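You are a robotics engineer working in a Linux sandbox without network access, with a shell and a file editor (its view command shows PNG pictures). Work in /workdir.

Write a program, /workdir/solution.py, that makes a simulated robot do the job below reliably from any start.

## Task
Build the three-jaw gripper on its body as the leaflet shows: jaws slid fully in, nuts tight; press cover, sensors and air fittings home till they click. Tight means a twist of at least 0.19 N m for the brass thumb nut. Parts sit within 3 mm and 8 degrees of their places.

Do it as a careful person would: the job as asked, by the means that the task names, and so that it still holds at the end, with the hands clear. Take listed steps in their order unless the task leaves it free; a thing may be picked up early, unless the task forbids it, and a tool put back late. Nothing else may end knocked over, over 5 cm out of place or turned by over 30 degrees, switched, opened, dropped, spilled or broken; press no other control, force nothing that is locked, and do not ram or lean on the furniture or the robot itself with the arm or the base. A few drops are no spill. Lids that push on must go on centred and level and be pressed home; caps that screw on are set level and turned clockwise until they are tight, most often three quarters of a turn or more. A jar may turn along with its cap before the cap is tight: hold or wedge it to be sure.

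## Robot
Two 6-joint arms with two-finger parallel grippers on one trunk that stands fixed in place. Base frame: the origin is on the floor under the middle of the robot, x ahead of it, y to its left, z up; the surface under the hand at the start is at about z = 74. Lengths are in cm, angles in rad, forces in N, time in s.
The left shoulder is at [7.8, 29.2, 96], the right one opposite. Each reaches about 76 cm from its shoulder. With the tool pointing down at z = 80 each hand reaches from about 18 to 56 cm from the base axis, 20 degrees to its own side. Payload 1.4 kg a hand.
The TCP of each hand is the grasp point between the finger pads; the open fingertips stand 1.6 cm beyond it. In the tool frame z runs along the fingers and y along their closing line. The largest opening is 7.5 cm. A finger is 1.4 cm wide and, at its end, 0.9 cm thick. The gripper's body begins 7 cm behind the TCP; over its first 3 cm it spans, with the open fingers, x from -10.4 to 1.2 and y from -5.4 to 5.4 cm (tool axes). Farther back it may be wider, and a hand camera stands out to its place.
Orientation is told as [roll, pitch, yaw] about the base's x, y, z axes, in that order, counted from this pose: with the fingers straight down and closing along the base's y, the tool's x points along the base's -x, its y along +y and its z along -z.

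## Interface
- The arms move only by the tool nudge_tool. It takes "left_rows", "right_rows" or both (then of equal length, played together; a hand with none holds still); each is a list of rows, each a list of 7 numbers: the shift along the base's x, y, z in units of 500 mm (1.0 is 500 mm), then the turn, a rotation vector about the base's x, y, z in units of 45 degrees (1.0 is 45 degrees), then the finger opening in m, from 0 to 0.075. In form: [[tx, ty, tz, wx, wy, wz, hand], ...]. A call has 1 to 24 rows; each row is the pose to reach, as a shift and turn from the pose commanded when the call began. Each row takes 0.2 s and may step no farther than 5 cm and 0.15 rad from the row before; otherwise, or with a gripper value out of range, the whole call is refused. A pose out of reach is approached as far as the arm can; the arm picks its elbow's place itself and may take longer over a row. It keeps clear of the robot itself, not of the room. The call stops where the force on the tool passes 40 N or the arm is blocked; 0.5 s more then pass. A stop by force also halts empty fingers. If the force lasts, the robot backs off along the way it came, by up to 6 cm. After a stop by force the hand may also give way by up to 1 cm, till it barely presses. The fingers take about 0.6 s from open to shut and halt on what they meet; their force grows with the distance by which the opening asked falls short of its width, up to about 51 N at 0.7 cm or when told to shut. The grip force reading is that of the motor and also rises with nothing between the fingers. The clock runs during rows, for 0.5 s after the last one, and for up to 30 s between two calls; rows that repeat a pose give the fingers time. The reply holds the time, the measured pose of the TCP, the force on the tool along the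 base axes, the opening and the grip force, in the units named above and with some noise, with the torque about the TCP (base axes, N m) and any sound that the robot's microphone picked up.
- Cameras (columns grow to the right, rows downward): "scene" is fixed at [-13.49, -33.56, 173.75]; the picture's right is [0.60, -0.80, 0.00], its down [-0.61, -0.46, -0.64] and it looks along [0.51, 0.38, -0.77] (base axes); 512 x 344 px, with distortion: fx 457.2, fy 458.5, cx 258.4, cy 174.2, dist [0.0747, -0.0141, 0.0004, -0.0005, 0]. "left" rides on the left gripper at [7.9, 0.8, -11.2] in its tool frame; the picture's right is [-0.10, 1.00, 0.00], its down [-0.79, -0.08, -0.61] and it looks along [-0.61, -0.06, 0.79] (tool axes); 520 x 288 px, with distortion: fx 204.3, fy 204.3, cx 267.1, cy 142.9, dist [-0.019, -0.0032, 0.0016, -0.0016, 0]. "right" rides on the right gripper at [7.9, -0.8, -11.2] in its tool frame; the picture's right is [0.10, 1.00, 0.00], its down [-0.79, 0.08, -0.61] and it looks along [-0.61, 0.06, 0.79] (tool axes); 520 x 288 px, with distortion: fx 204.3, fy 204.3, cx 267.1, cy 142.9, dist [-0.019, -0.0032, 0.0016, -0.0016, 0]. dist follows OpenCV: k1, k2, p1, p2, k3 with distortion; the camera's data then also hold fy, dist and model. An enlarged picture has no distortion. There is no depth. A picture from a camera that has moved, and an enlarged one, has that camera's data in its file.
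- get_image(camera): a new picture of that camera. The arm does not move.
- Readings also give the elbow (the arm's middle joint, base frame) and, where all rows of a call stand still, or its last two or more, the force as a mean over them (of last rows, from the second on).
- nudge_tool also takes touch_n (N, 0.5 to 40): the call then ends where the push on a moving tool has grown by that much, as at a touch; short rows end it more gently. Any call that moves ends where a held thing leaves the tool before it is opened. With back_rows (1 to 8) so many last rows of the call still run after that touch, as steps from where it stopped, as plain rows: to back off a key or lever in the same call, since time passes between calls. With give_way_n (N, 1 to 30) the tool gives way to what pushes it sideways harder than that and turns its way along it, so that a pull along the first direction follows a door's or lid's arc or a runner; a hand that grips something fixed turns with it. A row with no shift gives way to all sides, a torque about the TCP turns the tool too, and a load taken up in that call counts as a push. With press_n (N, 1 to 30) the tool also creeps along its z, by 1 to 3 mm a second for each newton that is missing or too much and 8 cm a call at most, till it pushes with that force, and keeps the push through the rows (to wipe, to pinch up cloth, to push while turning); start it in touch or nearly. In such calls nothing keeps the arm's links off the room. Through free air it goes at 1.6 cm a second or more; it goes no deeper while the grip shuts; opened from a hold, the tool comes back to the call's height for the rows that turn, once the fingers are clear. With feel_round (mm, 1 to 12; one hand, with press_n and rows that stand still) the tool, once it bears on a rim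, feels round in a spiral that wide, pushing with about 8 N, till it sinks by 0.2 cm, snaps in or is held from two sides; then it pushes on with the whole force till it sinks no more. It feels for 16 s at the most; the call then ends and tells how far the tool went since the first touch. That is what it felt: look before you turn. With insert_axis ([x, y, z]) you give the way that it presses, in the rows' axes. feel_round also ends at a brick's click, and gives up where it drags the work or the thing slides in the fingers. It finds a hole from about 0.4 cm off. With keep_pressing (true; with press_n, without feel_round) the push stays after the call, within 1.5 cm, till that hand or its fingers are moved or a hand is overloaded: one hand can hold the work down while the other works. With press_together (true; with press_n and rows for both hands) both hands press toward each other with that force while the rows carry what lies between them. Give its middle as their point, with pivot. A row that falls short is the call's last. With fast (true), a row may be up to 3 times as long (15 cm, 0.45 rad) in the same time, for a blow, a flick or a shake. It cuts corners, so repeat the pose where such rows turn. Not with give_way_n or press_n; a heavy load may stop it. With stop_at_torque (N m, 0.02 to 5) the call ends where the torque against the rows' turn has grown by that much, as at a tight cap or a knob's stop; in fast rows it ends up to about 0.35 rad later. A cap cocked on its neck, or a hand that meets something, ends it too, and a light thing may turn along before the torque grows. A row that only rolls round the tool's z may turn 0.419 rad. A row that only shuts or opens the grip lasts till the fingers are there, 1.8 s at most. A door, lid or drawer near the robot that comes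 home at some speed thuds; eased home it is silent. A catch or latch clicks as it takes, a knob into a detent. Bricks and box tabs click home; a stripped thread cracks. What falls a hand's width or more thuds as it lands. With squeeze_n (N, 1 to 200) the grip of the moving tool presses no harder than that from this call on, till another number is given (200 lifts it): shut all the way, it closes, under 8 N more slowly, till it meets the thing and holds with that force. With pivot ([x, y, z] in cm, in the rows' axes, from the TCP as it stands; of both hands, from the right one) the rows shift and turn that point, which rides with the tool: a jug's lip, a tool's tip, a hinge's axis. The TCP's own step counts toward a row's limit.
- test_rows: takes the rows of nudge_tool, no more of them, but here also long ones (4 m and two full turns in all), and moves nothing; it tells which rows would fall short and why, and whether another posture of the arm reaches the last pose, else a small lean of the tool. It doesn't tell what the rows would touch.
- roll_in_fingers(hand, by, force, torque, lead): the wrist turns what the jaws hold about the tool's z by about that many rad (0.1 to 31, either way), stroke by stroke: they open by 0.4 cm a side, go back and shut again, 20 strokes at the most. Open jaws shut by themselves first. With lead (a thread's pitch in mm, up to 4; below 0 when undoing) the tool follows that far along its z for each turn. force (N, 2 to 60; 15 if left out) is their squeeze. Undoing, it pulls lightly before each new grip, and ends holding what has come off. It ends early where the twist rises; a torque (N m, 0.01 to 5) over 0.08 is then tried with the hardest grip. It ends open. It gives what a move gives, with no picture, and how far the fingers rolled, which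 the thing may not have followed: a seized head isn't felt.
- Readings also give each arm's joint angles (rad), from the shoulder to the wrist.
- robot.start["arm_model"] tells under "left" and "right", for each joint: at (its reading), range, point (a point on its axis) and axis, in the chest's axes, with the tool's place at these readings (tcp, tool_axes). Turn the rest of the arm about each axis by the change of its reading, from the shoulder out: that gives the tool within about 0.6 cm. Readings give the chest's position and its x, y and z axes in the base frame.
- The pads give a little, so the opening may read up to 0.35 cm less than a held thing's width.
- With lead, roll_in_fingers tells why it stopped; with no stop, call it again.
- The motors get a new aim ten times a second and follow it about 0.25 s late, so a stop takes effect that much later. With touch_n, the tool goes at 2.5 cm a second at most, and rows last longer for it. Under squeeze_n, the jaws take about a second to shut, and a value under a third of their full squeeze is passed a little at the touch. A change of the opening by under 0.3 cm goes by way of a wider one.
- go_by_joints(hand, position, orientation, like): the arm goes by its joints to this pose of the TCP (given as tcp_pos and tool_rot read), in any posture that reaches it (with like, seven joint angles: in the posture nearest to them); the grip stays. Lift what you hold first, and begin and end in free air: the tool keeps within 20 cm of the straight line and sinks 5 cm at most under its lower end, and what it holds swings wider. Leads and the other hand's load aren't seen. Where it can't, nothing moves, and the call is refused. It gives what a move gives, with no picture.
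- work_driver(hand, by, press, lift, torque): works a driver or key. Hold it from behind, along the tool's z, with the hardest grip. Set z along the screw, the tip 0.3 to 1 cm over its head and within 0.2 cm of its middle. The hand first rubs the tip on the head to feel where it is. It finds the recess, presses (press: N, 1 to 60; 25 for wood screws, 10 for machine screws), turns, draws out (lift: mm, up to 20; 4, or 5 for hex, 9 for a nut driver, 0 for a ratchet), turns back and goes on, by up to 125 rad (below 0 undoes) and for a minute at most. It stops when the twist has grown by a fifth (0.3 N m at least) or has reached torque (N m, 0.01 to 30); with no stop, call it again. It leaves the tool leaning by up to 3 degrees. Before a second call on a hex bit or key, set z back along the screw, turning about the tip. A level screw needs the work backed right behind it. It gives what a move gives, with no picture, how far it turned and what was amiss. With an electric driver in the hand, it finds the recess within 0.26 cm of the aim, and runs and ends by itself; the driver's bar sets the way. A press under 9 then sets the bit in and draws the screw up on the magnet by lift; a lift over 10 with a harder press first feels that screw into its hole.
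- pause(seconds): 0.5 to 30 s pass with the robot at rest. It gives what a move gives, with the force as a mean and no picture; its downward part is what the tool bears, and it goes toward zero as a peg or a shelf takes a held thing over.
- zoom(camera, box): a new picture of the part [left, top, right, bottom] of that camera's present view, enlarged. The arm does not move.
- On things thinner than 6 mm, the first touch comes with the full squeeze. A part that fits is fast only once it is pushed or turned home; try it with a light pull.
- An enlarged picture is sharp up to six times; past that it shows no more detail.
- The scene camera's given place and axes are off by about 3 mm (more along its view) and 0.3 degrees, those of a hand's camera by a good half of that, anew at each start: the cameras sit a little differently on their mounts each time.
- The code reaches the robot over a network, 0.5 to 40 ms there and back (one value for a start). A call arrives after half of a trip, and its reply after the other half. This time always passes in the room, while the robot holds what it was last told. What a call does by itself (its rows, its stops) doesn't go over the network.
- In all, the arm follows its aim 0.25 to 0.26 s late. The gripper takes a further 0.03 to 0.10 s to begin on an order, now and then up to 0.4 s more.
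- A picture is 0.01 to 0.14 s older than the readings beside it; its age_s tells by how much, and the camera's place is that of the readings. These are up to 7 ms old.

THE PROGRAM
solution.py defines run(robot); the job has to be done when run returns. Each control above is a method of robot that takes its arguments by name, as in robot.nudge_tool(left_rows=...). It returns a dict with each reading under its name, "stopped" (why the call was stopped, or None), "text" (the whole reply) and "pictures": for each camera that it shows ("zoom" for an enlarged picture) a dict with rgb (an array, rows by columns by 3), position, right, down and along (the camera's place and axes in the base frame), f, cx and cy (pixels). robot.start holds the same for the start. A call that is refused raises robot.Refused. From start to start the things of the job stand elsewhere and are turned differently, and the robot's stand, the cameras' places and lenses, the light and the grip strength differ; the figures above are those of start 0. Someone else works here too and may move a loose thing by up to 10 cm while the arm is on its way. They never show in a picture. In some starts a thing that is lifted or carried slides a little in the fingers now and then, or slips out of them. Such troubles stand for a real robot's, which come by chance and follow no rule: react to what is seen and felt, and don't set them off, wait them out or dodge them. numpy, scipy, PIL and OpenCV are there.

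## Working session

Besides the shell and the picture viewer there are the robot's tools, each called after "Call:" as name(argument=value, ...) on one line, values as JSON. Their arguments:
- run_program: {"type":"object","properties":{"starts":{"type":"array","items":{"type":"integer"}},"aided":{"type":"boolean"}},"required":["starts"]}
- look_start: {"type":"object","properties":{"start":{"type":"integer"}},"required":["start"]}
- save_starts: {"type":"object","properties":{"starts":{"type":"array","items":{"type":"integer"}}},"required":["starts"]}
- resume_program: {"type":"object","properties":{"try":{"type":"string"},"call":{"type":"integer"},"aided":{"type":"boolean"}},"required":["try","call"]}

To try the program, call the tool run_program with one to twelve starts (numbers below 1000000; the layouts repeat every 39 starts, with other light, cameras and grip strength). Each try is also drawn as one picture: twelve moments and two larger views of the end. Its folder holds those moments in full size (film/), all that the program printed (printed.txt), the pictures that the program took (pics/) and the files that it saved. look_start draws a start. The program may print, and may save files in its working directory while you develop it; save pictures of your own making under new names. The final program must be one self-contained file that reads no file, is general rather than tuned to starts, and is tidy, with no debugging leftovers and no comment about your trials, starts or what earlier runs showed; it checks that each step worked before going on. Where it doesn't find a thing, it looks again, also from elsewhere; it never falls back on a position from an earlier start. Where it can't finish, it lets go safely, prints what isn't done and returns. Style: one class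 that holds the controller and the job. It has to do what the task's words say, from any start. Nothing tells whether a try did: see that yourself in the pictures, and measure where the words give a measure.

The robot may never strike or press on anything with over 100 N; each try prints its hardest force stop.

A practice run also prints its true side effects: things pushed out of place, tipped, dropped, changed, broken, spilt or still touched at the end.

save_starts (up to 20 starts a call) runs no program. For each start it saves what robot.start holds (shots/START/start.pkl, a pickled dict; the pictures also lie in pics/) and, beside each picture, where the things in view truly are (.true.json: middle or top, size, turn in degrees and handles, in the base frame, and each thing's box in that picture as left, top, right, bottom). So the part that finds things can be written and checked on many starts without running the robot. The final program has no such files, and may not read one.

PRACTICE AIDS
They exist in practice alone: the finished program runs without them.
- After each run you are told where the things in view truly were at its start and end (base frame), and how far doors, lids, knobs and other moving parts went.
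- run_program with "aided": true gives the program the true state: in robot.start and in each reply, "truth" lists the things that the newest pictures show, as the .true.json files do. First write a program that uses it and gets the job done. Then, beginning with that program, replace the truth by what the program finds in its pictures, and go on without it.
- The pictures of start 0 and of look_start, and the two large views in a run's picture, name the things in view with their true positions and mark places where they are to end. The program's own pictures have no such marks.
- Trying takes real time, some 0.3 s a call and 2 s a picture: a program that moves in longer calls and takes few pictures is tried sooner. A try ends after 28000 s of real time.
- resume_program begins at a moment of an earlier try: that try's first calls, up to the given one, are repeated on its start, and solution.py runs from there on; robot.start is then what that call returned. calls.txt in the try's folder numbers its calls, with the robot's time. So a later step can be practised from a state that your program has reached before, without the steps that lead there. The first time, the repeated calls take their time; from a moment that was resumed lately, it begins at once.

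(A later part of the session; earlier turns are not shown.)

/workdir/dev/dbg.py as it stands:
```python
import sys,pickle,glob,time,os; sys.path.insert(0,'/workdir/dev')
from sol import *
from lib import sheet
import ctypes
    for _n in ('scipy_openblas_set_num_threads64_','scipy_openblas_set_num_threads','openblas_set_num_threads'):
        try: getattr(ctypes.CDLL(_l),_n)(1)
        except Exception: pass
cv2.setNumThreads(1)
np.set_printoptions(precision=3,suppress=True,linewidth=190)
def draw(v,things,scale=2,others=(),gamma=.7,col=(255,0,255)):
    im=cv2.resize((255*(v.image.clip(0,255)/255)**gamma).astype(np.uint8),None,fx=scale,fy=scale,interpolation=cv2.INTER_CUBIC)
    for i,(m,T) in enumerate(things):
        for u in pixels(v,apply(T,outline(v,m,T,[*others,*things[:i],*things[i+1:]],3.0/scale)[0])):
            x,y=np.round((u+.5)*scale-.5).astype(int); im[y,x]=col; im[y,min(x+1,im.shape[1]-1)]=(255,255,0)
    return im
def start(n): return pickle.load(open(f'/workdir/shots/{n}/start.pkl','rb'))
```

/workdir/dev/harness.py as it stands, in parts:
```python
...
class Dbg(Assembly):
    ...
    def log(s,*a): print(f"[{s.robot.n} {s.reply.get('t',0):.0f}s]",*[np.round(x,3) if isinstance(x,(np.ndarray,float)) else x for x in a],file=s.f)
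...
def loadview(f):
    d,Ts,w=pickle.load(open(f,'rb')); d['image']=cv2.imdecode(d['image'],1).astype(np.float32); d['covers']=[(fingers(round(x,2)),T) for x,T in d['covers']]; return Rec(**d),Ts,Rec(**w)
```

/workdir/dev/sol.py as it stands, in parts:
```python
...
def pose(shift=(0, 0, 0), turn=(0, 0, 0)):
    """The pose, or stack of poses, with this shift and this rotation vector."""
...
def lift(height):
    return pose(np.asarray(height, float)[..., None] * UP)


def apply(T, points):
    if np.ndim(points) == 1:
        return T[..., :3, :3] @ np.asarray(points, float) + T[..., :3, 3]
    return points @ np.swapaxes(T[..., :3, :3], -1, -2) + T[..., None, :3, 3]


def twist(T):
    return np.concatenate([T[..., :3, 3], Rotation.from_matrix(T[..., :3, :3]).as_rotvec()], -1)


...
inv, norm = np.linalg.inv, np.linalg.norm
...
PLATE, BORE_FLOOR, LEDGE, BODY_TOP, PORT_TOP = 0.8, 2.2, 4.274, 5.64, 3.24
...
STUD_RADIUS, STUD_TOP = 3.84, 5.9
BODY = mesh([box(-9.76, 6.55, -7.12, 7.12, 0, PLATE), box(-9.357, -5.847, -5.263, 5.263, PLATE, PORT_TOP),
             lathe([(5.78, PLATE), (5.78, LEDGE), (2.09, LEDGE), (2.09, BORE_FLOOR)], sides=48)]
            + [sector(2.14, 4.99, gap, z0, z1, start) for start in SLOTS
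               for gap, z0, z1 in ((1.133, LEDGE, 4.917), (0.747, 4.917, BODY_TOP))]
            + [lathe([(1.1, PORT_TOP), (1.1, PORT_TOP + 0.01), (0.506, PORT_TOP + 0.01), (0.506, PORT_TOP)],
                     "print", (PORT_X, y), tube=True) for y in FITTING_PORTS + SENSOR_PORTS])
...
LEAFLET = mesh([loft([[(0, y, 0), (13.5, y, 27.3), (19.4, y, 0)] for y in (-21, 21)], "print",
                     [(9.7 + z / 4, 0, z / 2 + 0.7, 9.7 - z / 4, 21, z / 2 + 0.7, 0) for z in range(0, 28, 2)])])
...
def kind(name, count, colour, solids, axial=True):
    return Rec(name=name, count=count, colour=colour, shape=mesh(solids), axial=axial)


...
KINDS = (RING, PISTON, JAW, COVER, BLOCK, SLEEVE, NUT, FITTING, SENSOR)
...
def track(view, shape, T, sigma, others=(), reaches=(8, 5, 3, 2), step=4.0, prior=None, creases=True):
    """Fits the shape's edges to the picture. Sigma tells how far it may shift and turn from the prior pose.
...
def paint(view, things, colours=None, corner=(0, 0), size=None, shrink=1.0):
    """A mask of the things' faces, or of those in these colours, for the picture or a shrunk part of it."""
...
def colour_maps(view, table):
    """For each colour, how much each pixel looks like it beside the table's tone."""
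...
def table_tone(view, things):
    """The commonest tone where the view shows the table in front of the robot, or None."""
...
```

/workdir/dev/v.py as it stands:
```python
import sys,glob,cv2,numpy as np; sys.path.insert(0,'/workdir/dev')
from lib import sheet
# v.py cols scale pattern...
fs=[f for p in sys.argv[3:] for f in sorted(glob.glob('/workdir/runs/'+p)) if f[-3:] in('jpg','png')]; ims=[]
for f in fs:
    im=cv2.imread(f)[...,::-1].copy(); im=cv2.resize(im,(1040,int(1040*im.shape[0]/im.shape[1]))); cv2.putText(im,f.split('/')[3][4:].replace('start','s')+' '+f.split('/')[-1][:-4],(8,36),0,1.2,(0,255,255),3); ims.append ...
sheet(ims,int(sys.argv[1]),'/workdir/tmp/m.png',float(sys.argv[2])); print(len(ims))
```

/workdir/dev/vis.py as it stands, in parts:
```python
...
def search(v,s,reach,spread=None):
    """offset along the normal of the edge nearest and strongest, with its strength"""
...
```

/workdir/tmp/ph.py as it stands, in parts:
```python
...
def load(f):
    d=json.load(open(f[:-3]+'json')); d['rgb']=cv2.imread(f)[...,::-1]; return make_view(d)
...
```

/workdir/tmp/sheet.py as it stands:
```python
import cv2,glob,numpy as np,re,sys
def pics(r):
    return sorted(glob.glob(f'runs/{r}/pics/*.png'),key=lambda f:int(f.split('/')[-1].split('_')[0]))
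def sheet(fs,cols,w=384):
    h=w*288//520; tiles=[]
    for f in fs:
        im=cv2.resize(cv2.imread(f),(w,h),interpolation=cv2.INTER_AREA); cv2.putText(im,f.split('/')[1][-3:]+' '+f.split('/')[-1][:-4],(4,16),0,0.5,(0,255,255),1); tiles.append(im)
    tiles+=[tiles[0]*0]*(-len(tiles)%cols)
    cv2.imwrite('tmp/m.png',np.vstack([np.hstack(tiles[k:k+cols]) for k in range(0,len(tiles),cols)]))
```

View /workdir/tmp/m.png

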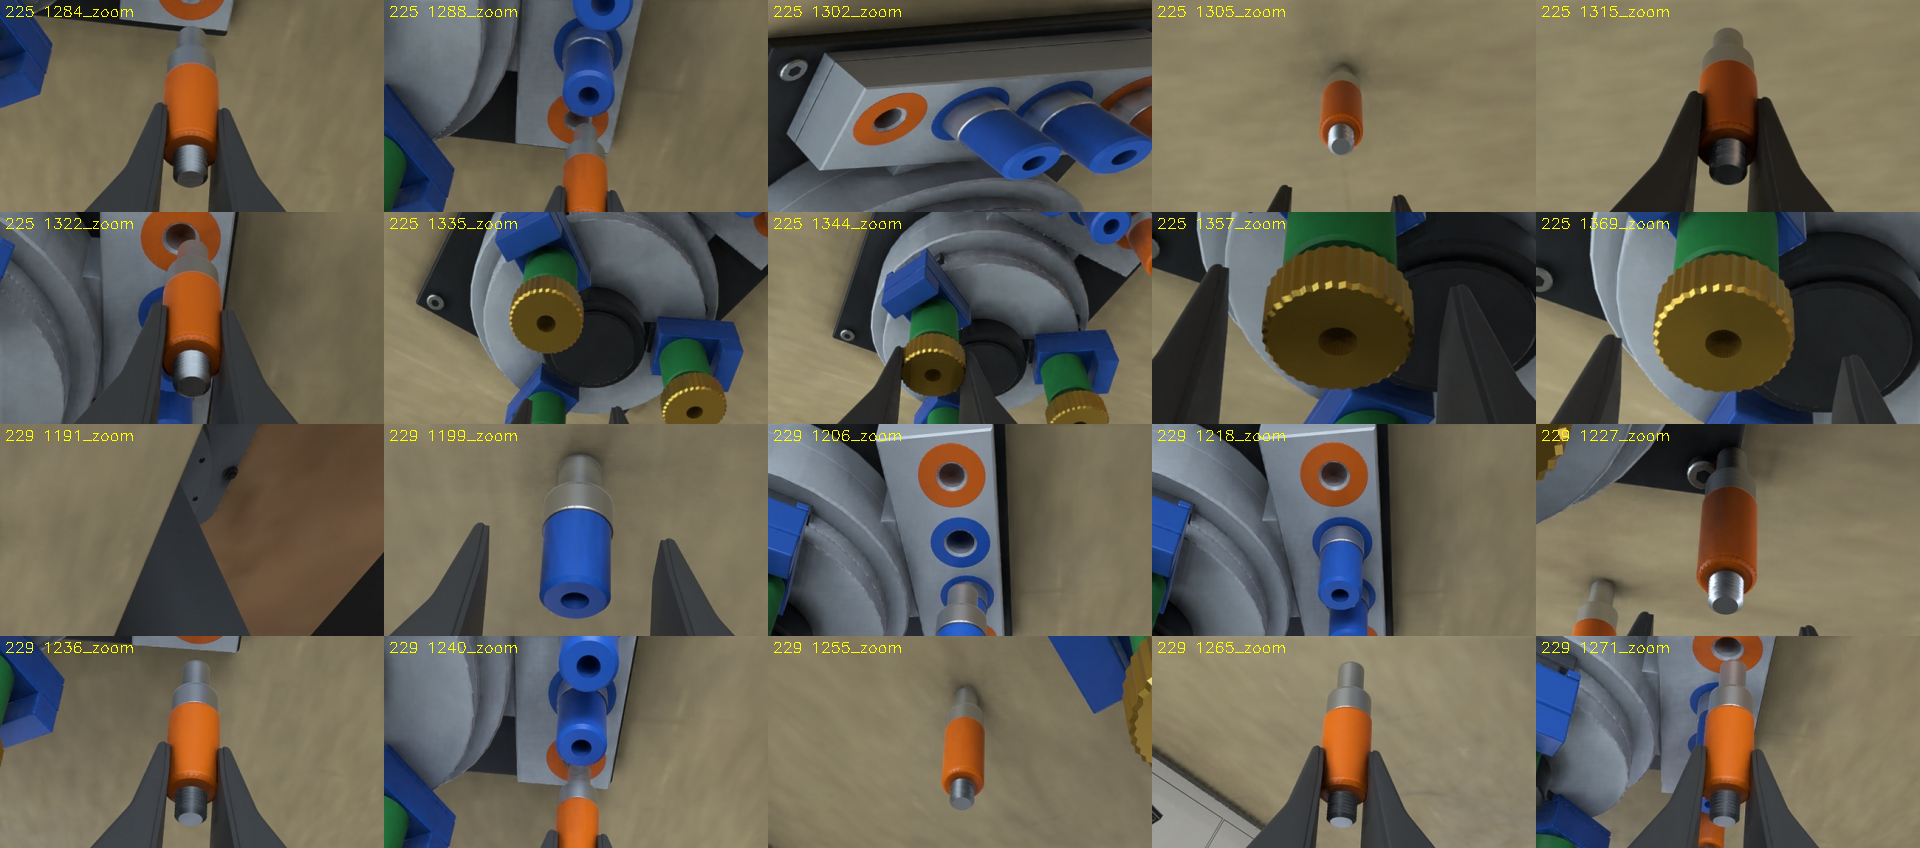

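```bash
cd /workdir; awk '$2>600 && !a{print;a=1} $2>720 && !b{print;b=1} $2>820 && !c{print;c=1} $2>1020 && !d{print;d=1}' runs/048_start221/calls.txt; python3 - <<'E'
import sys; sys.path.insert(0,'tmp')
from sheet import *
p=[f for f in pics('048_start221') if 520<int(f.split('/')[-1].split('_')[0])<830]
print(len(p))
sheet(p[::4][:42],6,320)
E
```

```text
470 600.1 s nudge_tool
552 723.1 s nudge_tool
614 820.3 s nudge_tool
772 1022.8 s nudge_tool
79
```

View /workdir/tmp/m.png

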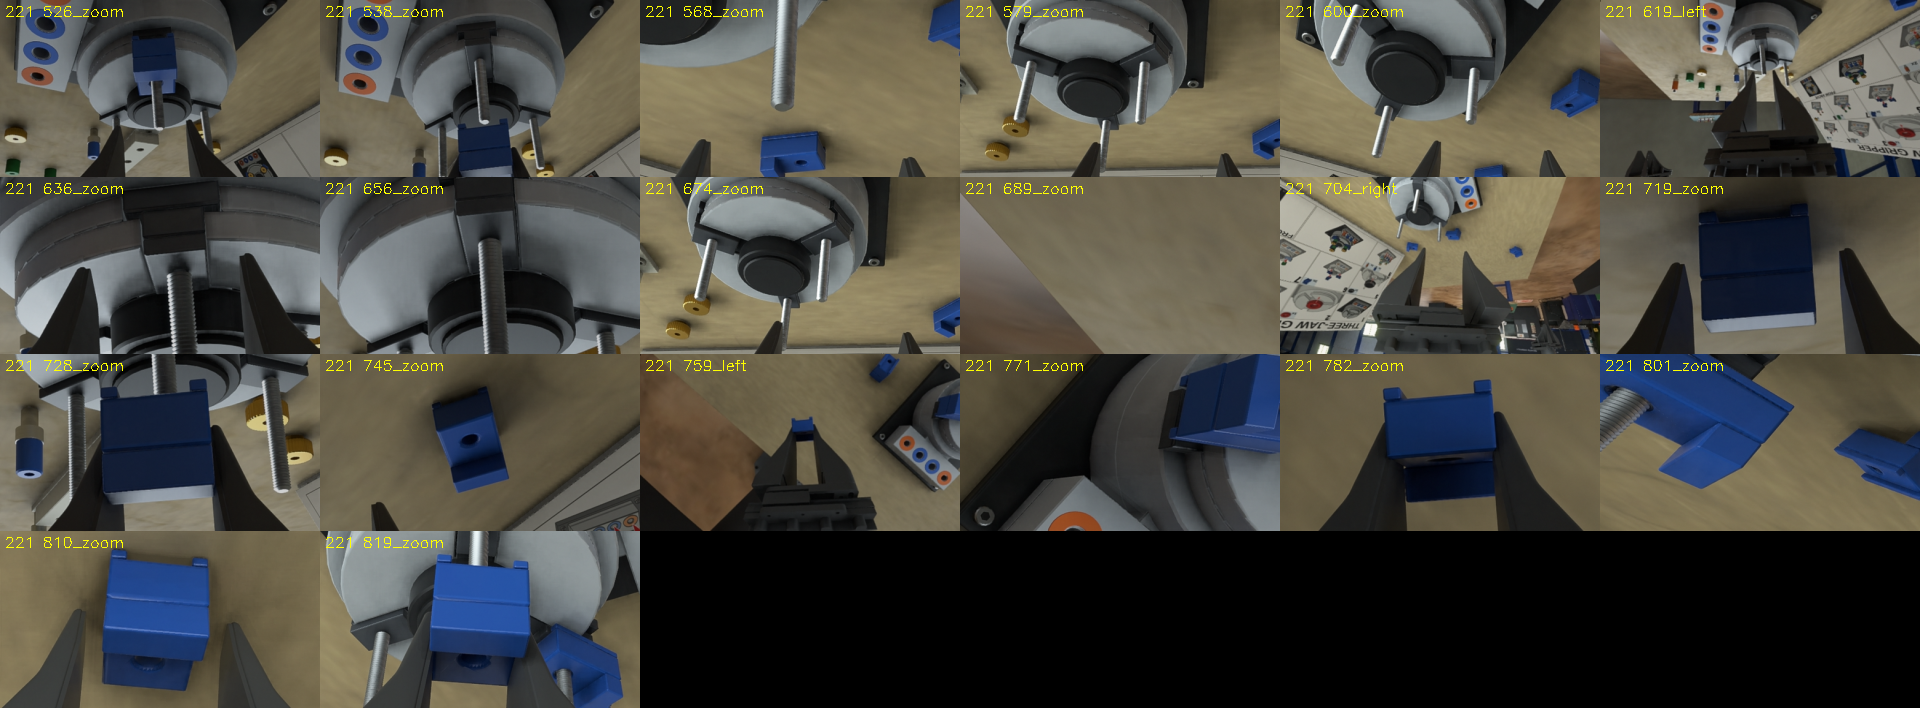

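```bash
cd /workdir; python3 - <<'E'
import sys; sys.path.insert(0,'tmp')
from sheet import *
p=[f for f in pics('048_start221') if 488<int(f.split('/')[-1].split('_')[0])<582]
print(len(p))
sheet(p[:30],6,320)
E
```

```text
23
```

View /workdir/tmp/m.png

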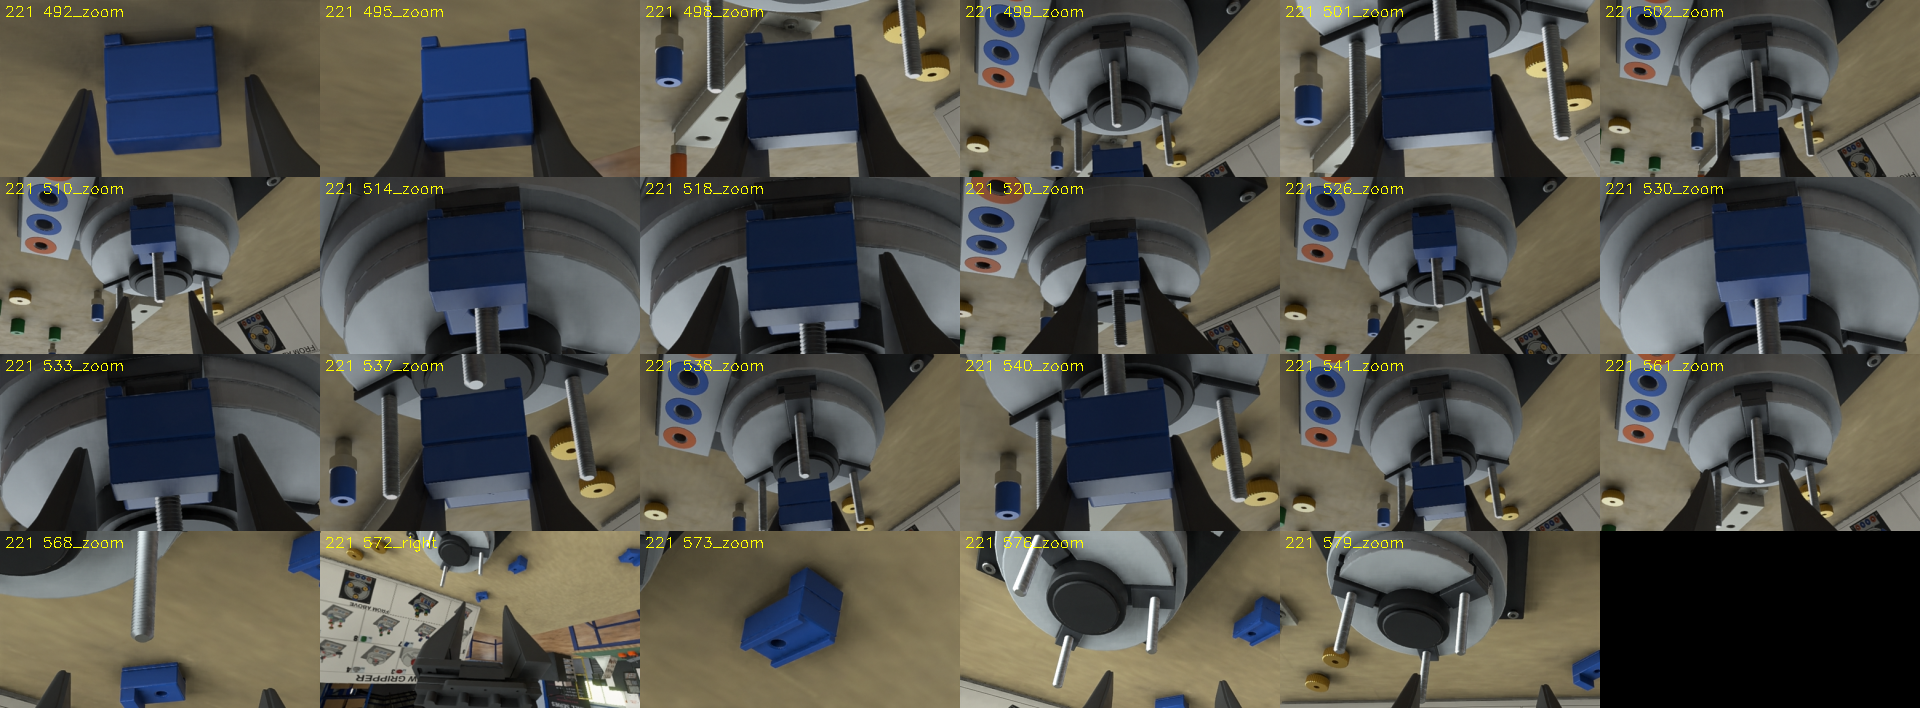

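```bash
cd /workdir; python3 - <<'E'
import sys; sys.path.insert(0,'tmp')
from sheet import *
p=[f for f in pics('048_start232') if 215<int(f.split('/')[-1].split('_')[0])<520]
print(len(p))
sheet(p[::3][:42],6,320)
E
```

```text
100
```

View /workdir/tmp/m.png

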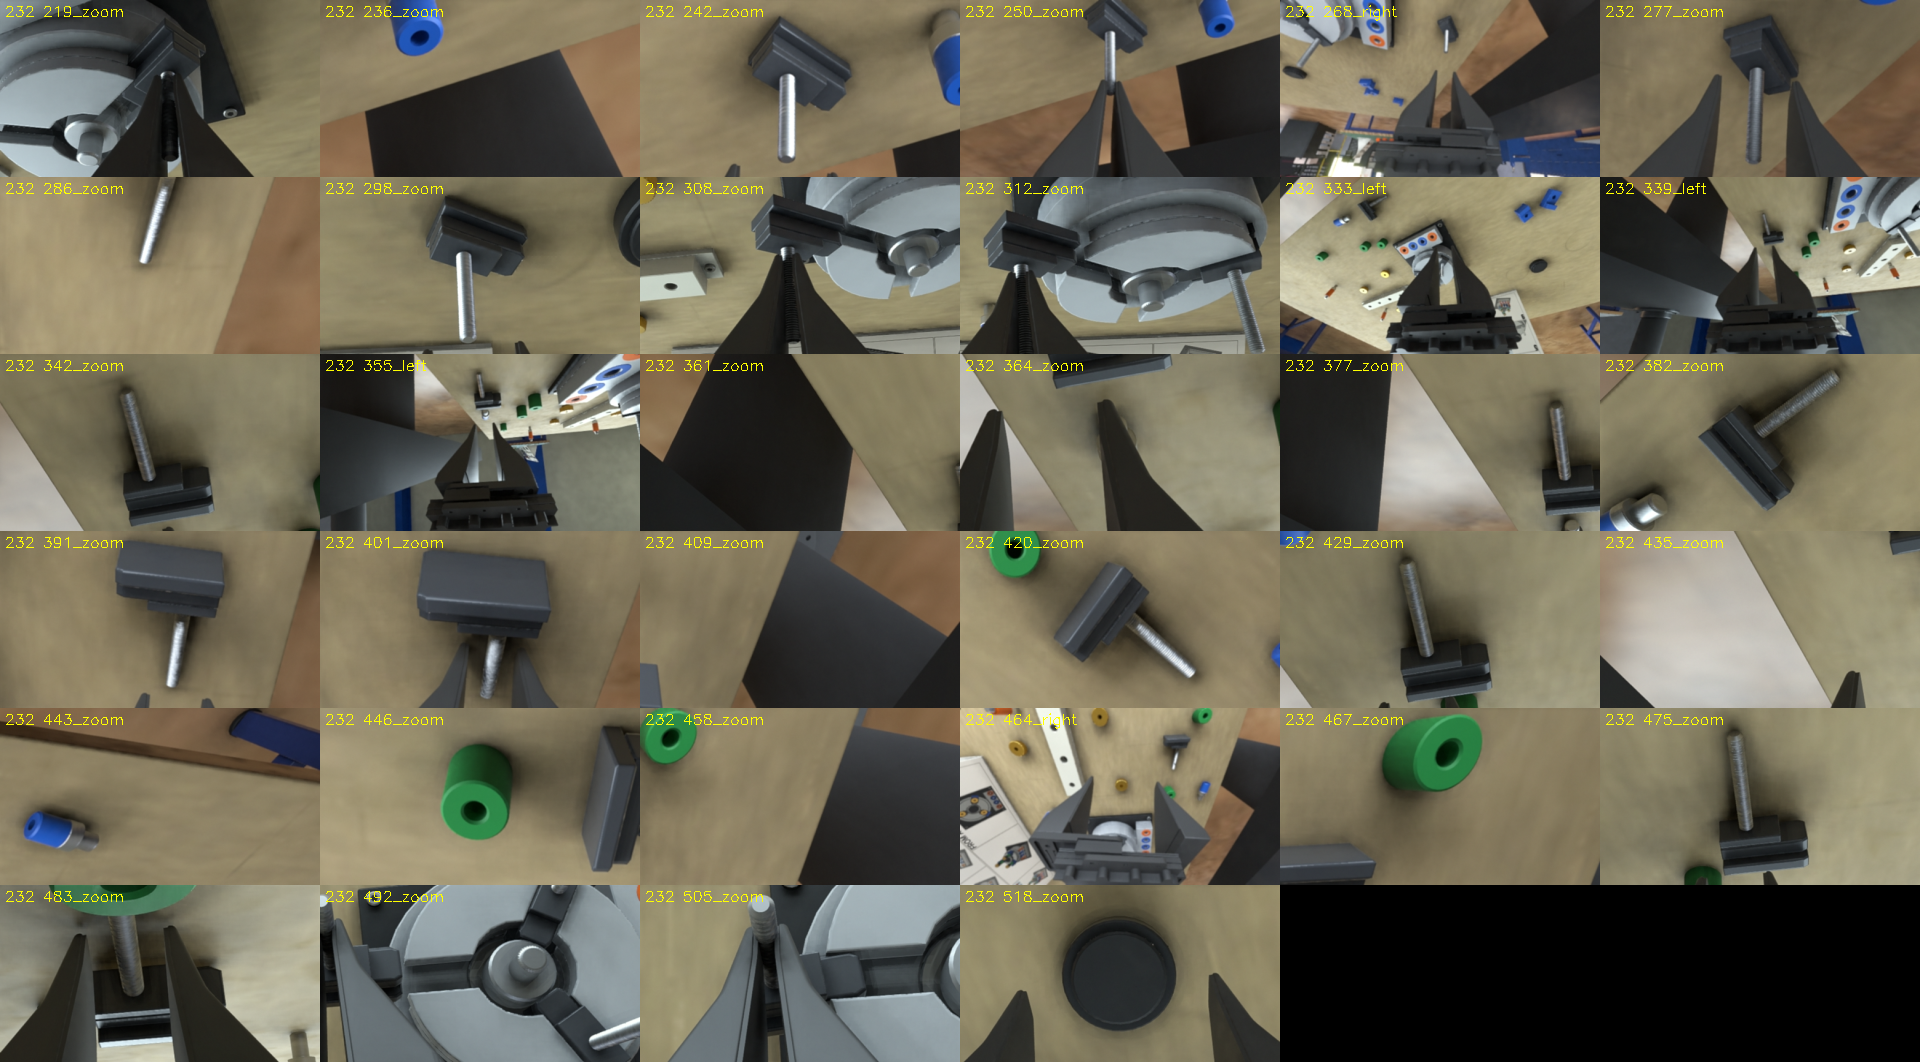

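```bash
cd /workdir; python3 - <<'E'
import sys,json,numpy as np; sys.path.insert(0,'tmp')
from sheet import *
p=[f for f in pics('048_start232') if 336<int(f.split('/')[-1].split('_')[0])<490]
for f in p:
    d=json.load(open(f[:-3]+'json'))
    if d['position'][2]<84: print(f.split('/')[-1],d['position'],np.round(d['along'],2),np.round(d['right'],2))
sheet([f for f in p if 340<int(f.split('/')[-1].split('_')[0])<378],6,320)
E
sed -n 325,360p runs/048_start232/calls.txt | tr '\n' ';'
```

```text
348_zoom.png [26.28, 21.9, 79.97] [-0.13 -0.99 -0.1 ] [ 0.99 -0.14  0.05]
355_left.png [26.4, 21.83, 82.66] [-0.13 -0.99 -0.09] [ 0.99 -0.14  0.06]
356_zoom.png [26.41, 21.83, 82.66] [-0.13 -0.99 -0.09] [ 0.99 -0.14  0.06]
369_zoom.png [26.36, 21.37, 82.17] [-0.13 -0.96 -0.25] [ 0.99 -0.15  0.03]
480_zoom.png [31.86, 4.03, 82.17] [-0.09 -0.97 -0.24] [ 0.99 -0.11  0.05]
483_zoom.png [31.8, 4.09, 79.71] [-0.09 -0.97 -0.23] [ 0.99 -0.1   0.05]
325 366.3 s zoom;326 367.2 s zoom;327 368.9 s nudge_tool;328 369.7 s go_by_joints;329 369.7 s test_rows;330 370.8 s nudge_tool;331 370.9 s zoom;332 372.2 s nudge_tool;333 373.3 s nudge_tool;334 374.0 s nudge_tool;335 374.9 s nudge_tool;336 376.7 s nudge_tool;337 376.7 s get_image;338 377.2 s zoom;339 381.0 s nudge_tool;340 381.8 s go_by_joints;341 381.8 s get_image;342 382.0 s zoom;343 382.8 s zoom;344 392.3 s nudge_tool;345 395.2 s nudge_tool;346 395.9 s go_by_joints;347 400.9 s nudge_tool;348 401.6 s go_by_joints;349 401.6 s get_image;350 401.9 s zoom;351 402.6 s zoom;352 403.3 s zoom;353 404.2 s nudge_tool;354 404.2 s test_rows;355 405.3 s nudge_tool;356 405.3 s zoom;357 406.6 s nudge_tool;358 409.4 s nudge_tool;359 412.1 s nudge_tool;360 414.8 s nudge_tool;
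```

View /workdir/tmp/m.png

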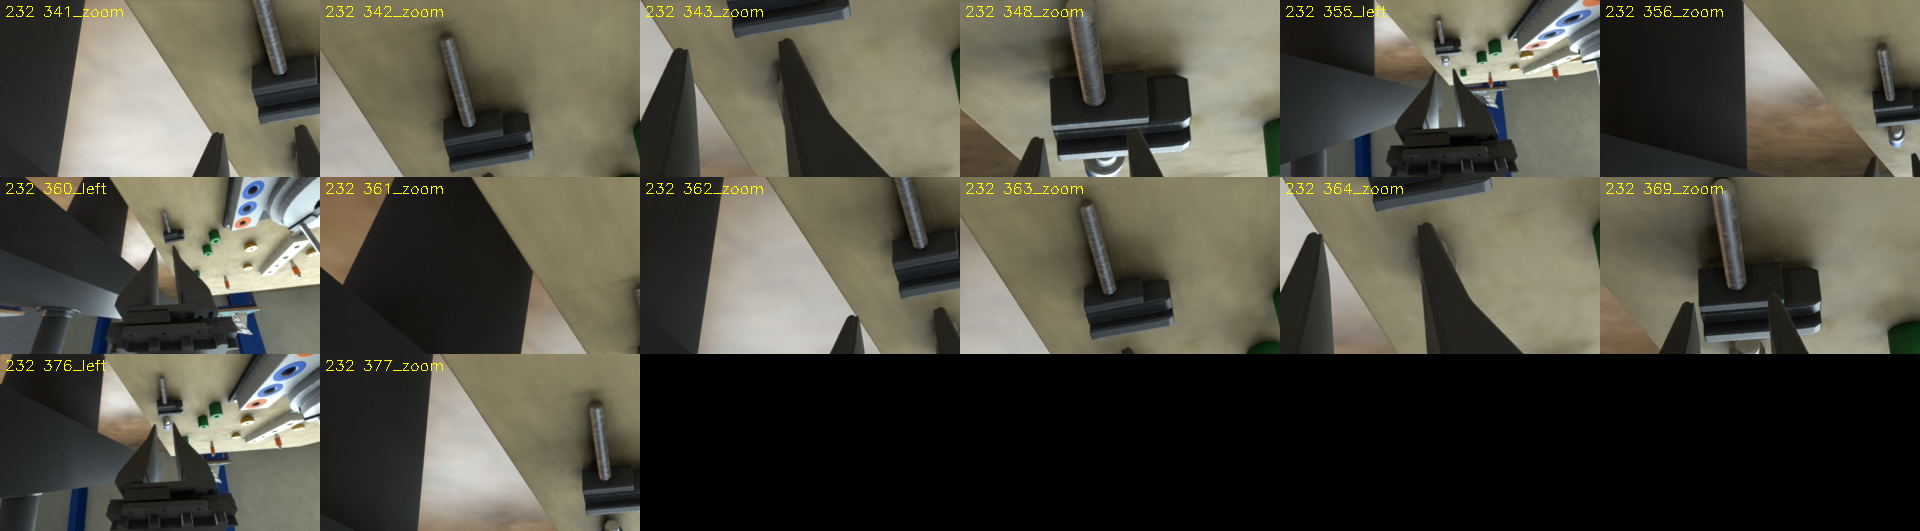

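```bash
cd /workdir; ls dev | tr '\n' ' '; nproc; cat > tmp/absent.py <<'E'
import sys; sys.path.insert(0,'/workdir/dev')
from harness import *
from multiprocessing import Pool
cv2.setNumThreads(1)
K={k.name:k for k in KINDS}
NEXT={'ring':('piston',1.2),'jaw':('block',1.4),'block':('sleeve',1.43),'sleeve':('nut',2.2),'piston':('cover',BODY_TOP-BORE_FLOOR-1.2)}
ENTRY={'piston':BODY_TOP-BORE_FLOOR-1.2,'block':STUD_TOP-1.75,'sleeve':STUD_TOP-2.83,'nut':STUD_TOP-5.03,'cover':1.16}
def share(view,kind,T,others,table):
    mine=paint(view,[(kind.shape,T)],[kind.colour])>0
    pts=apply(T,kind.shape.points)
    tone=table_tone(view,others); tone=table if tone is None else tone
    m=colour_maps(view,tone)[kind.colour]
    return m[mine].mean() if mine.any() else -1
def job(a):
    run,name,kn,sup,table=a
    view,Ts,w=loadview(f'{run}/{name}.pkl'); T=Ts[0]; kind=K[kn]
    pv,pT,_=loadview(sorted(f for f in glob.glob(f'{run}/v/*_body.pkl') if int(f.split('/')[-1].split('_')[0])<int(name[2:].split('_')[0]))[-1]); B=pT[0]
    sh=B@inv(w.body); others=[(BODY,B)]+[(K[n].shape,sh@t) for n,t in w.built]
    out=[run[5:],name,kn,sup,share(view,kind,T,others,table)]
    if kn in NEXT:
        nk=K[NEXT[kn][0]]; seat=T@lift(NEXT[kn][1])
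        fits=[track(view,nk.shape,X,(0.15,0.15,0.2,0.04,0.04,0.08),others,(8,5,3,2,2),3) for X in seat@pose([(0,0,z) for z in np.arange(0,ENTRY[nk.name]+0.1,0.35)])]
        X,s=max(fits,key=lambda f:f[1]-0.03*norm(f[0][:3,3]-seat[:3,3])); miss=twist(inv(seat)@X)*(1,1,1,1,1,not nk.axial)
        out+=[nk.name,s,share(view,nk,X,others,table),bool(norm(miss[:3])<0.3 and norm(miss[3:])<0.13)]
    return out
jobs=[]
for run in sorted(glob.glob('runs/04[67]_start*')):
    tab={}
    for f in sorted(glob.glob(run+'/v/*_scan.pkl'))[:14]:
        v,_,w=loadview(f); t=table_tone(v,[(BODY,w.body),(LEAFLET,w.leaflet)])
        if t is not None: tab[v.name]=t
    seen={}
    for l in open(run+'/log.txt'):
        if '_done ' in l:
            p=l.split('] ',1)[1].split(); seen[p[1]]=seen.get(p[1],0)+1
            if p[1]!='nut' or seen['nut']%6==1:
                v=pickle.load(open(f'{run}/{p[0]}.pkl','rb'))[0]
                jobs.append((run,p[0],p[1],float(p[2]),tab.get(v['name'],np.array([0.08,-0.25,4.9]))))
res=Pool(4).map(job,jobs); pickle.dump(res,open('tmp/absent.pkl','wb'))
np.set_printoptions(precision=2,suppress=True,linewidth=200)
for k in K:
    P=np.array([r[3:5] for r in res if r[2]==k]); print(k,len(P),'present: support',np.sort(P[:,0])[:6],np.median(P[:,0]).round(2),'colour',np.sort(P[:,1])[:6],np.median(P[:,1]).round(2))
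    A=np.array([r[6:9] for r in res if len(r)>5 and r[5]==k],float)
    if len(A): print('   absent: support',np.sort(A[:,0])[-6:],np.median(A[:,0]).round(2),'>=.35:',(A[:,0]>=.35).sum(),'of',len(A),'passes',((A[:,0]>=.35)*A[:,2]).sum(),'colour',np.sort(A[:,1])[-4:])
E
OMP_NUM_THREADS=1 OPENBLAS_NUM_THREADS=1 timeout 560 python3 tmp/absent.py
```

```text
__pycache__ bench.py bodies.py bodyfit.py bodyfit2.py build.py case.py dbg.py dragtest.py drv.py errfit.py exp_jaw.py fingerfit.py harness.py jawtest.py jc.py kdata.py kfit.py kfit2.py kfit3.py kfit4.py kfit5.py kfit6.py kin.py layouts.py lg.sh lib.py main.py monte.py offline.py partfit.py quick.py release.py sag.py sol.py stiff.py sum.py t1.py t10.py t11.py t12.py t13.py t14.py t15.py t16.py t2.py t3.py t4.py t5.py t6.py t7.py t8.py t9.py tdet.py v.py view.py vis.py 2
ring 25 present: support [0.63 0.65 0.7  0.7  0.7  0.71] 0.74 colour [0.27 0.34 0.36 0.37 0.4  0.41] 0.43
piston 24 present: support [0.47 0.47 0.49 0.5  0.57 0.58] 0.66 colour [1. 1. 1. 1. 1. 1.] 1.0
   absent: support [0.37 0.37 0.38 0.38 0.38 0.41] 0.33 >=.35: 8 of 25 passes 7.0 colour [0.65 0.67 0.67 0.73]
jaw 72 present: support [0.55 0.56 0.57 0.59 0.59 0.59] 0.74 colour [0.94 0.95 0.95 0.95 0.95 0.96] 0.99
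cover 24 present: support [0.5  0.5  0.52 0.54 0.56 0.56] 0.7 colour [0.93 0.94 0.96 0.96 0.96 0.98] 0.99
   absent: support [0.21 0.22 0.22 0.27 0.27 0.27] 0.18 >=.35: 0 of 24 passes 0.0 colour [1. 1. 1. 1.]
block 88 present: support [0.43 0.48 0.6  0.6  0.61 0.62] 0.82 colour [0.65 0.66 0.67 0.75 0.76 0.76] 0.91
   absent: support [0.5  0.52 0.53 0.54 0.56 0.56] 0.33 >=.35: 31 of 72 passes 1.0 colour [0.18 0.19 0.2  0.21]
sleeve 73 present: support [0.66 0.67 0.7  0.72 0.73 0.73] 0.85 colour [0.78 0.78 0.78 0.79 0.79 0.79] 0.81
   absent: support [0.49 0.49 0.5  0.51 0.51 0.52] 0.37 >=.35: 52 of 88 passes 36.0 colour [0. 0. 0. 0.]
nut 192 present: support [0.42 0.56 0.59 0.59 0.6  0.6 ] 0.82 colour [0.47 0.53 0.54 0.58 0.61 0.61] 0.94
   absent: support [0.38 0.41 0.41 0.45 0.45 0.47] 0.25 >=.35: 8 of 73 passes 4.0 colour [0. 0. 0. 0.]
fitting 48 present: support [0.67 0.7  0.71 0.71 0.71 0.75] 0.82 colour [0.96 0.97 0.97 0.97 0.97 0.98] 0.99
sensor 48 present: support [0.55 0.58 0.59 0.6  0.61 0.62] 0.71 colour [0.71 0.76 0.79 0.79 0.81 0.83] 0.92
```

```bash
cd /workdir; python3 - <<'E'
import glob,re,numpy as np
for run in sorted(glob.glob('runs/04[367]_start*')):
    L=open(run+'/log.txt').read().splitlines()
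    for k,l in enumerate(L):
        if '_done ' in l:
            p=l.split('] ',1)[1].split(); v=np.array(re.search(r'\[([^\[]*)\]$',l).group(1).split(),float)
            if p[1] in('ring','piston','block','sleeve') and (np.linalg.norm(v[:3])>=0.27 or np.linalg.norm(v[3:])>=0.11 or float(p[2])<0.35): print(run[5:],p[0],p[1],p[2],v)
E
sed -e "s/m=colour_maps(view,tone)\[kind.colour\]/m=colour_maps(view,tone)['red' if kind is PISTON else kind.colour]/" -e "s/if p\[1\]!='nut' or seen\['nut'\]%6==1:/if p[1] in ('ring','piston'):/" -e "s/04\[67\]/04[367]/" -e "s/^for k in K:/for k in ('ring','piston'):/" -e "s/np.sort(P\[:,1\])\[:6\]/np.sort(P[:,1])[[0,1,2,-3,-2,-1]]/" -e "s/np.sort(A\[:,1\])\[-4:\]/np.sort(A[:,1])[:6]/" tmp/absent.py > tmp/absent2.py; OMP_NUM_THREADS=1 OPENBLAS_NUM_THREADS=1 python3 tmp/absent2.py
```

```text
043_start134 v/144_done block 0.548 [-0.088  0.04   0.373 -0.002 -0.014  0.003]
043_start139 v/172_done block 0.676 [-0.223 -0.003 -0.173  0.003  0.016  0.003]
043_start147 v/164_done block 0.533 [ 0.036  0.046  0.41  -0.011  0.034  0.021]
046_start157 v/085_done ring 0.722 [ 0.015  0.164  0.265  0.001 -0.032  0.   ]
046_start162 v/207_done block 0.667 [-0.102 -0.028  0.364  0.012 -0.012 -0.005]
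047_start166 v/179_done block 0.621 [-0.274 -0.023 -0.113  0.003  0.013 -0.   ]
047_start166 v/187_done block 0.434 [ 0.045  0.011  0.477  0.009 -0.009 -0.007]
047_start190 v/171_done block 0.481 [-0.166 -0.097  2.284  0.022  0.037  0.   ]
047_start192 v/163_done block 0.6 [-0.235 -0.018  0.271  0.007  0.001 -0.006]
047_start192 v/182_done block 0.732 [-0.358 -0.015  0.162  0.005 -0.     0.029]
047_start192 v/201_done block 0.646 [-0.278 -0.028  0.215 -0.011 -0.004 -0.014]
ring 37 present: support [0.63 0.63 0.65 0.66 0.7  0.7 ] 0.74 colour [0.27 0.34 0.36 0.55 0.59 0.75] 0.43
piston 36 present: support [0.47 0.47 0.49 0.5  0.56 0.56] 0.66 colour [0. 0. 0. 0. 0. 0.] 0.0
   absent: support [0.38 0.38 0.39 0.39 0.39 0.41] 0.33 >=.35: 12 of 37 passes 11.0 colour [0.24 0.3  0.31 0.31 0.34 0.34]
```

```bash
cd /workdir; python3 dev/v.py 3 0.6 '043_start134/v/144_done.jpg' '043_start147/v/164_done.jpg' '046_start162/v/207_done.jpg' '047_start166/v/187_done.jpg' '047_start190/v/171_done.jpg' '047_start192/v/163_done.jpg' '047_start192/v/182_done.jpg' '047_start192/v/201_done.jpg' '046_start157/v/085_done.jpg'; grep -h -B2 "144_done" runs/043_start134/log.txt | cut -c1-120;  grep -h -B2 "164_done" runs/043_start147/log.txt | cut -c1-120; grep -h -B2 "207_done" runs/046_start162/log.txt | cut -c1-120; grep -h -B2 "187_done" runs/047_start166/log.txt | cut -c1-120; grep -h -B2 "163_done\|182_done\|201_done" runs/047_start192/log.txt | cut -c1-120
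```

```text
9
[328 396s] v/142_body 0.691 [-0.009 -0.064  0.087 -0.     0.002 -0.001]
[328 396s] v/143_stack 0.636 [ 0.614 -0.021 -0.007  0.001  0.002  0.   ]
[328 396s] v/144_done block 0.548 [-0.088  0.04   0.373 -0.002 -0.014  0.003]
[397 492s] v/162_body 0.644 [ 0.059 -0.049 -0.009 -0.008 -0.007  0.008]
[397 492s] v/163_stack 0.714 [ 1.087  0.026  0.001 -0.001  0.     0.   ]
[397 492s] v/164_done block 0.533 [ 0.036  0.046  0.41  -0.011  0.034  0.021]
[516 676s] v/205_body 0.728 [ 0.088 -0.108  0.034 -0.004  0.003  0.001]
[516 676s] v/206_stack 0.756 [ 0.497  0.029 -0.005 -0.001 -0.    -0.002]
[516 676s] v/207_done block 0.667 [-0.102 -0.028  0.364  0.012 -0.012 -0.005]
[452 612s] v/185_body 0.534 [-0.024  0.151  0.032  0.007 -0.003 -0.004]
[452 612s] v/186_stack 0.724 [ 0.327  0.034 -0.007 -0.001  0.    -0.   ]
[452 612s] v/187_done block 0.434 [ 0.045  0.011  0.477  0.009 -0.009 -0.007]
[392 546s] v/161_body 0.735 [-0.012 -0.028  0.108  0.001  0.003 -0.003]
[392 546s] v/162_stack 0.782 [ 0.624 -0.018  0.011  0.    -0.001  0.003]
[392 546s] v/163_done block 0.6 [-0.235 -0.018  0.271  0.007  0.001 -0.006]
--
[430 600s] v/180_body 0.746 [-0.083 -0.09   0.042 -0.005  0.006 -0.001]
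[430 600s] v/181_stack 0.746 [ 0.569  0.036 -0.009 -0.002  0.     0.   ]
[430 600s] v/182_done block 0.732 [-0.358 -0.015  0.162  0.005 -0.     0.029]
--
[468 652s] v/199_body 0.73 [-0.193 -0.174  0.066 -0.008  0.001  0.004]
[468 652s] v/200_stack 0.782 [ 0.555  0.033  0.007 -0.    -0.001  0.   ]
[468 652s] v/201_done block 0.646 [-0.278 -0.028  0.215 -0.011 -0.004 -0.014]
```

View /workdir/tmp/m.png

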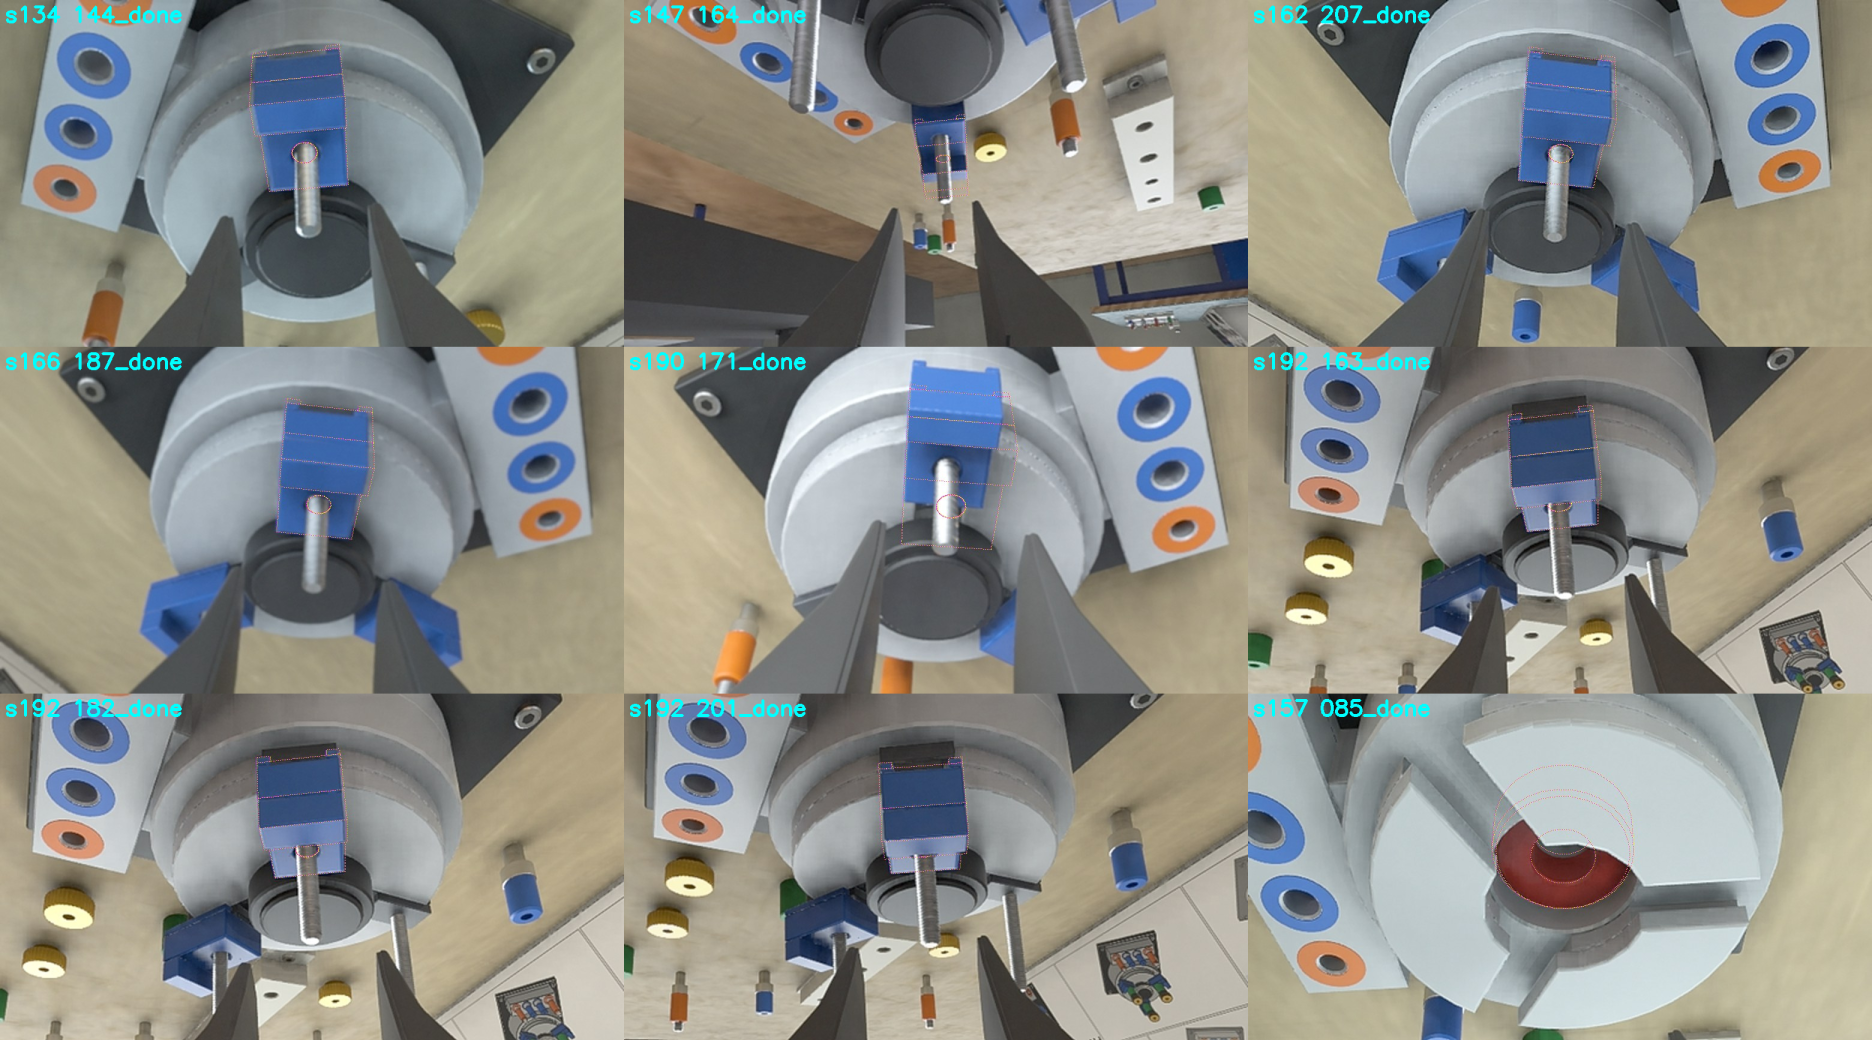

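```bash
cd /workdir; awk '$1>=478 && $1<=548 {printf "%s %.1f %s; ", $1, $2-p, substr($4,1,2)} {p=$2}' runs/048_start221/calls.txt; echo; cat tmp/ed.py; python3 - <<'E'
import glob,re,numpy as np
# how the lowering went for blocks and sleeves: number of lowering moves and final heights
from collections import Counter
c=Counter()
for run in sorted(glob.glob('runs/04[367]_start*')):
    L=open(run+'/log.txt').read().splitlines(); n=0
    for l in L:
        if '] lower [' in l: n+=1
        elif '_done ' in l and n: c[l.split('] ',1)[1].split()[1],n]+=1; n=0
print(sorted(c.items()))
E
```

```text
478 2.3 nu; 479 0.8 go; 480 1.3 nu; 481 0.0 zo; 482 1.6 nu; 483 2.7 nu; 484 0.0 zo; 485 1.4 nu; 486 0.7 nu; 487 2.9 nu; 488 0.0 zo; 489 0.7 zo; 490 3.5 nu; 491 0.0 zo; 492 0.6 zo; 493 2.9 nu; 494 2.5 nu; 495 2.5 nu; 496 2.5 nu; 497 2.6 nu; 498 0.9 nu; 499 1.7 nu; 500 1.1 nu; 501 0.7 nu; 502 0.8 nu; 503 2.7 nu; 504 2.7 nu; 505 2.7 nu; 506 2.8 nu; 507 2.7 nu; 508 0.7 nu; 509 0.9 nu; 510 1.7 nu; 511 0.0 zo; 512 5.9 nu; 513 0.7 go; 514 3.5 nu; 515 0.7 go; 516 1.2 nu; 517 0.0 zo; 518 0.9 nu; 519 1.0 nu; 520 1.3 nu; 521 0.0 ge; 522 0.2 zo; 523 1.8 nu; 524 0.7 go; 525 0.0 zo; 526 2.4 nu; 527 0.7 go; 528 0.0 zo; 529 4.5 nu; 530 0.7 go; 531 4.6 nu; 532 0.7 go; 533 0.9 nu; 534 0.0 zo; 535 1.5 nu; 536 2.7 nu; 537 2.7 nu; 538 0.0 zo; 539 1.4 nu; 540 0.7 nu; 541 1.1 nu; 542 1.8 nu; 543 0.0 ge; 544 4.8 nu; 545 0.7 go; 546 3.6 nu; 547 0.7 go; 548 0.0 zo; 
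def sub(f,a,b,n=1):
    s=open(f).read(); assert s.count(a)>=1,(f,a[:60]); assert n==0 or s.count(a)==n,(f,a[:60],s.count(a)); open(f,'w').write(s.replace(a,b))
def cut(f,a,b,new):
    s=open(f).read(); i=s.index(a); j=s.index(b,i) if b else len(s); open(f,'w').write(s[:i]+new+s[j:])
A,B,C,D,E,F,G,H=['/workdir/src/'+x for x in 'a_geom.py b_parts.py c_vision.py d_detect.py e_robot.py f_map.py g_skills.py h_job.py'.split()]
[(('block', 2), 114), (('block', 9), 1), (('piston', 1), 36), (('sleeve', 1), 108)]
```

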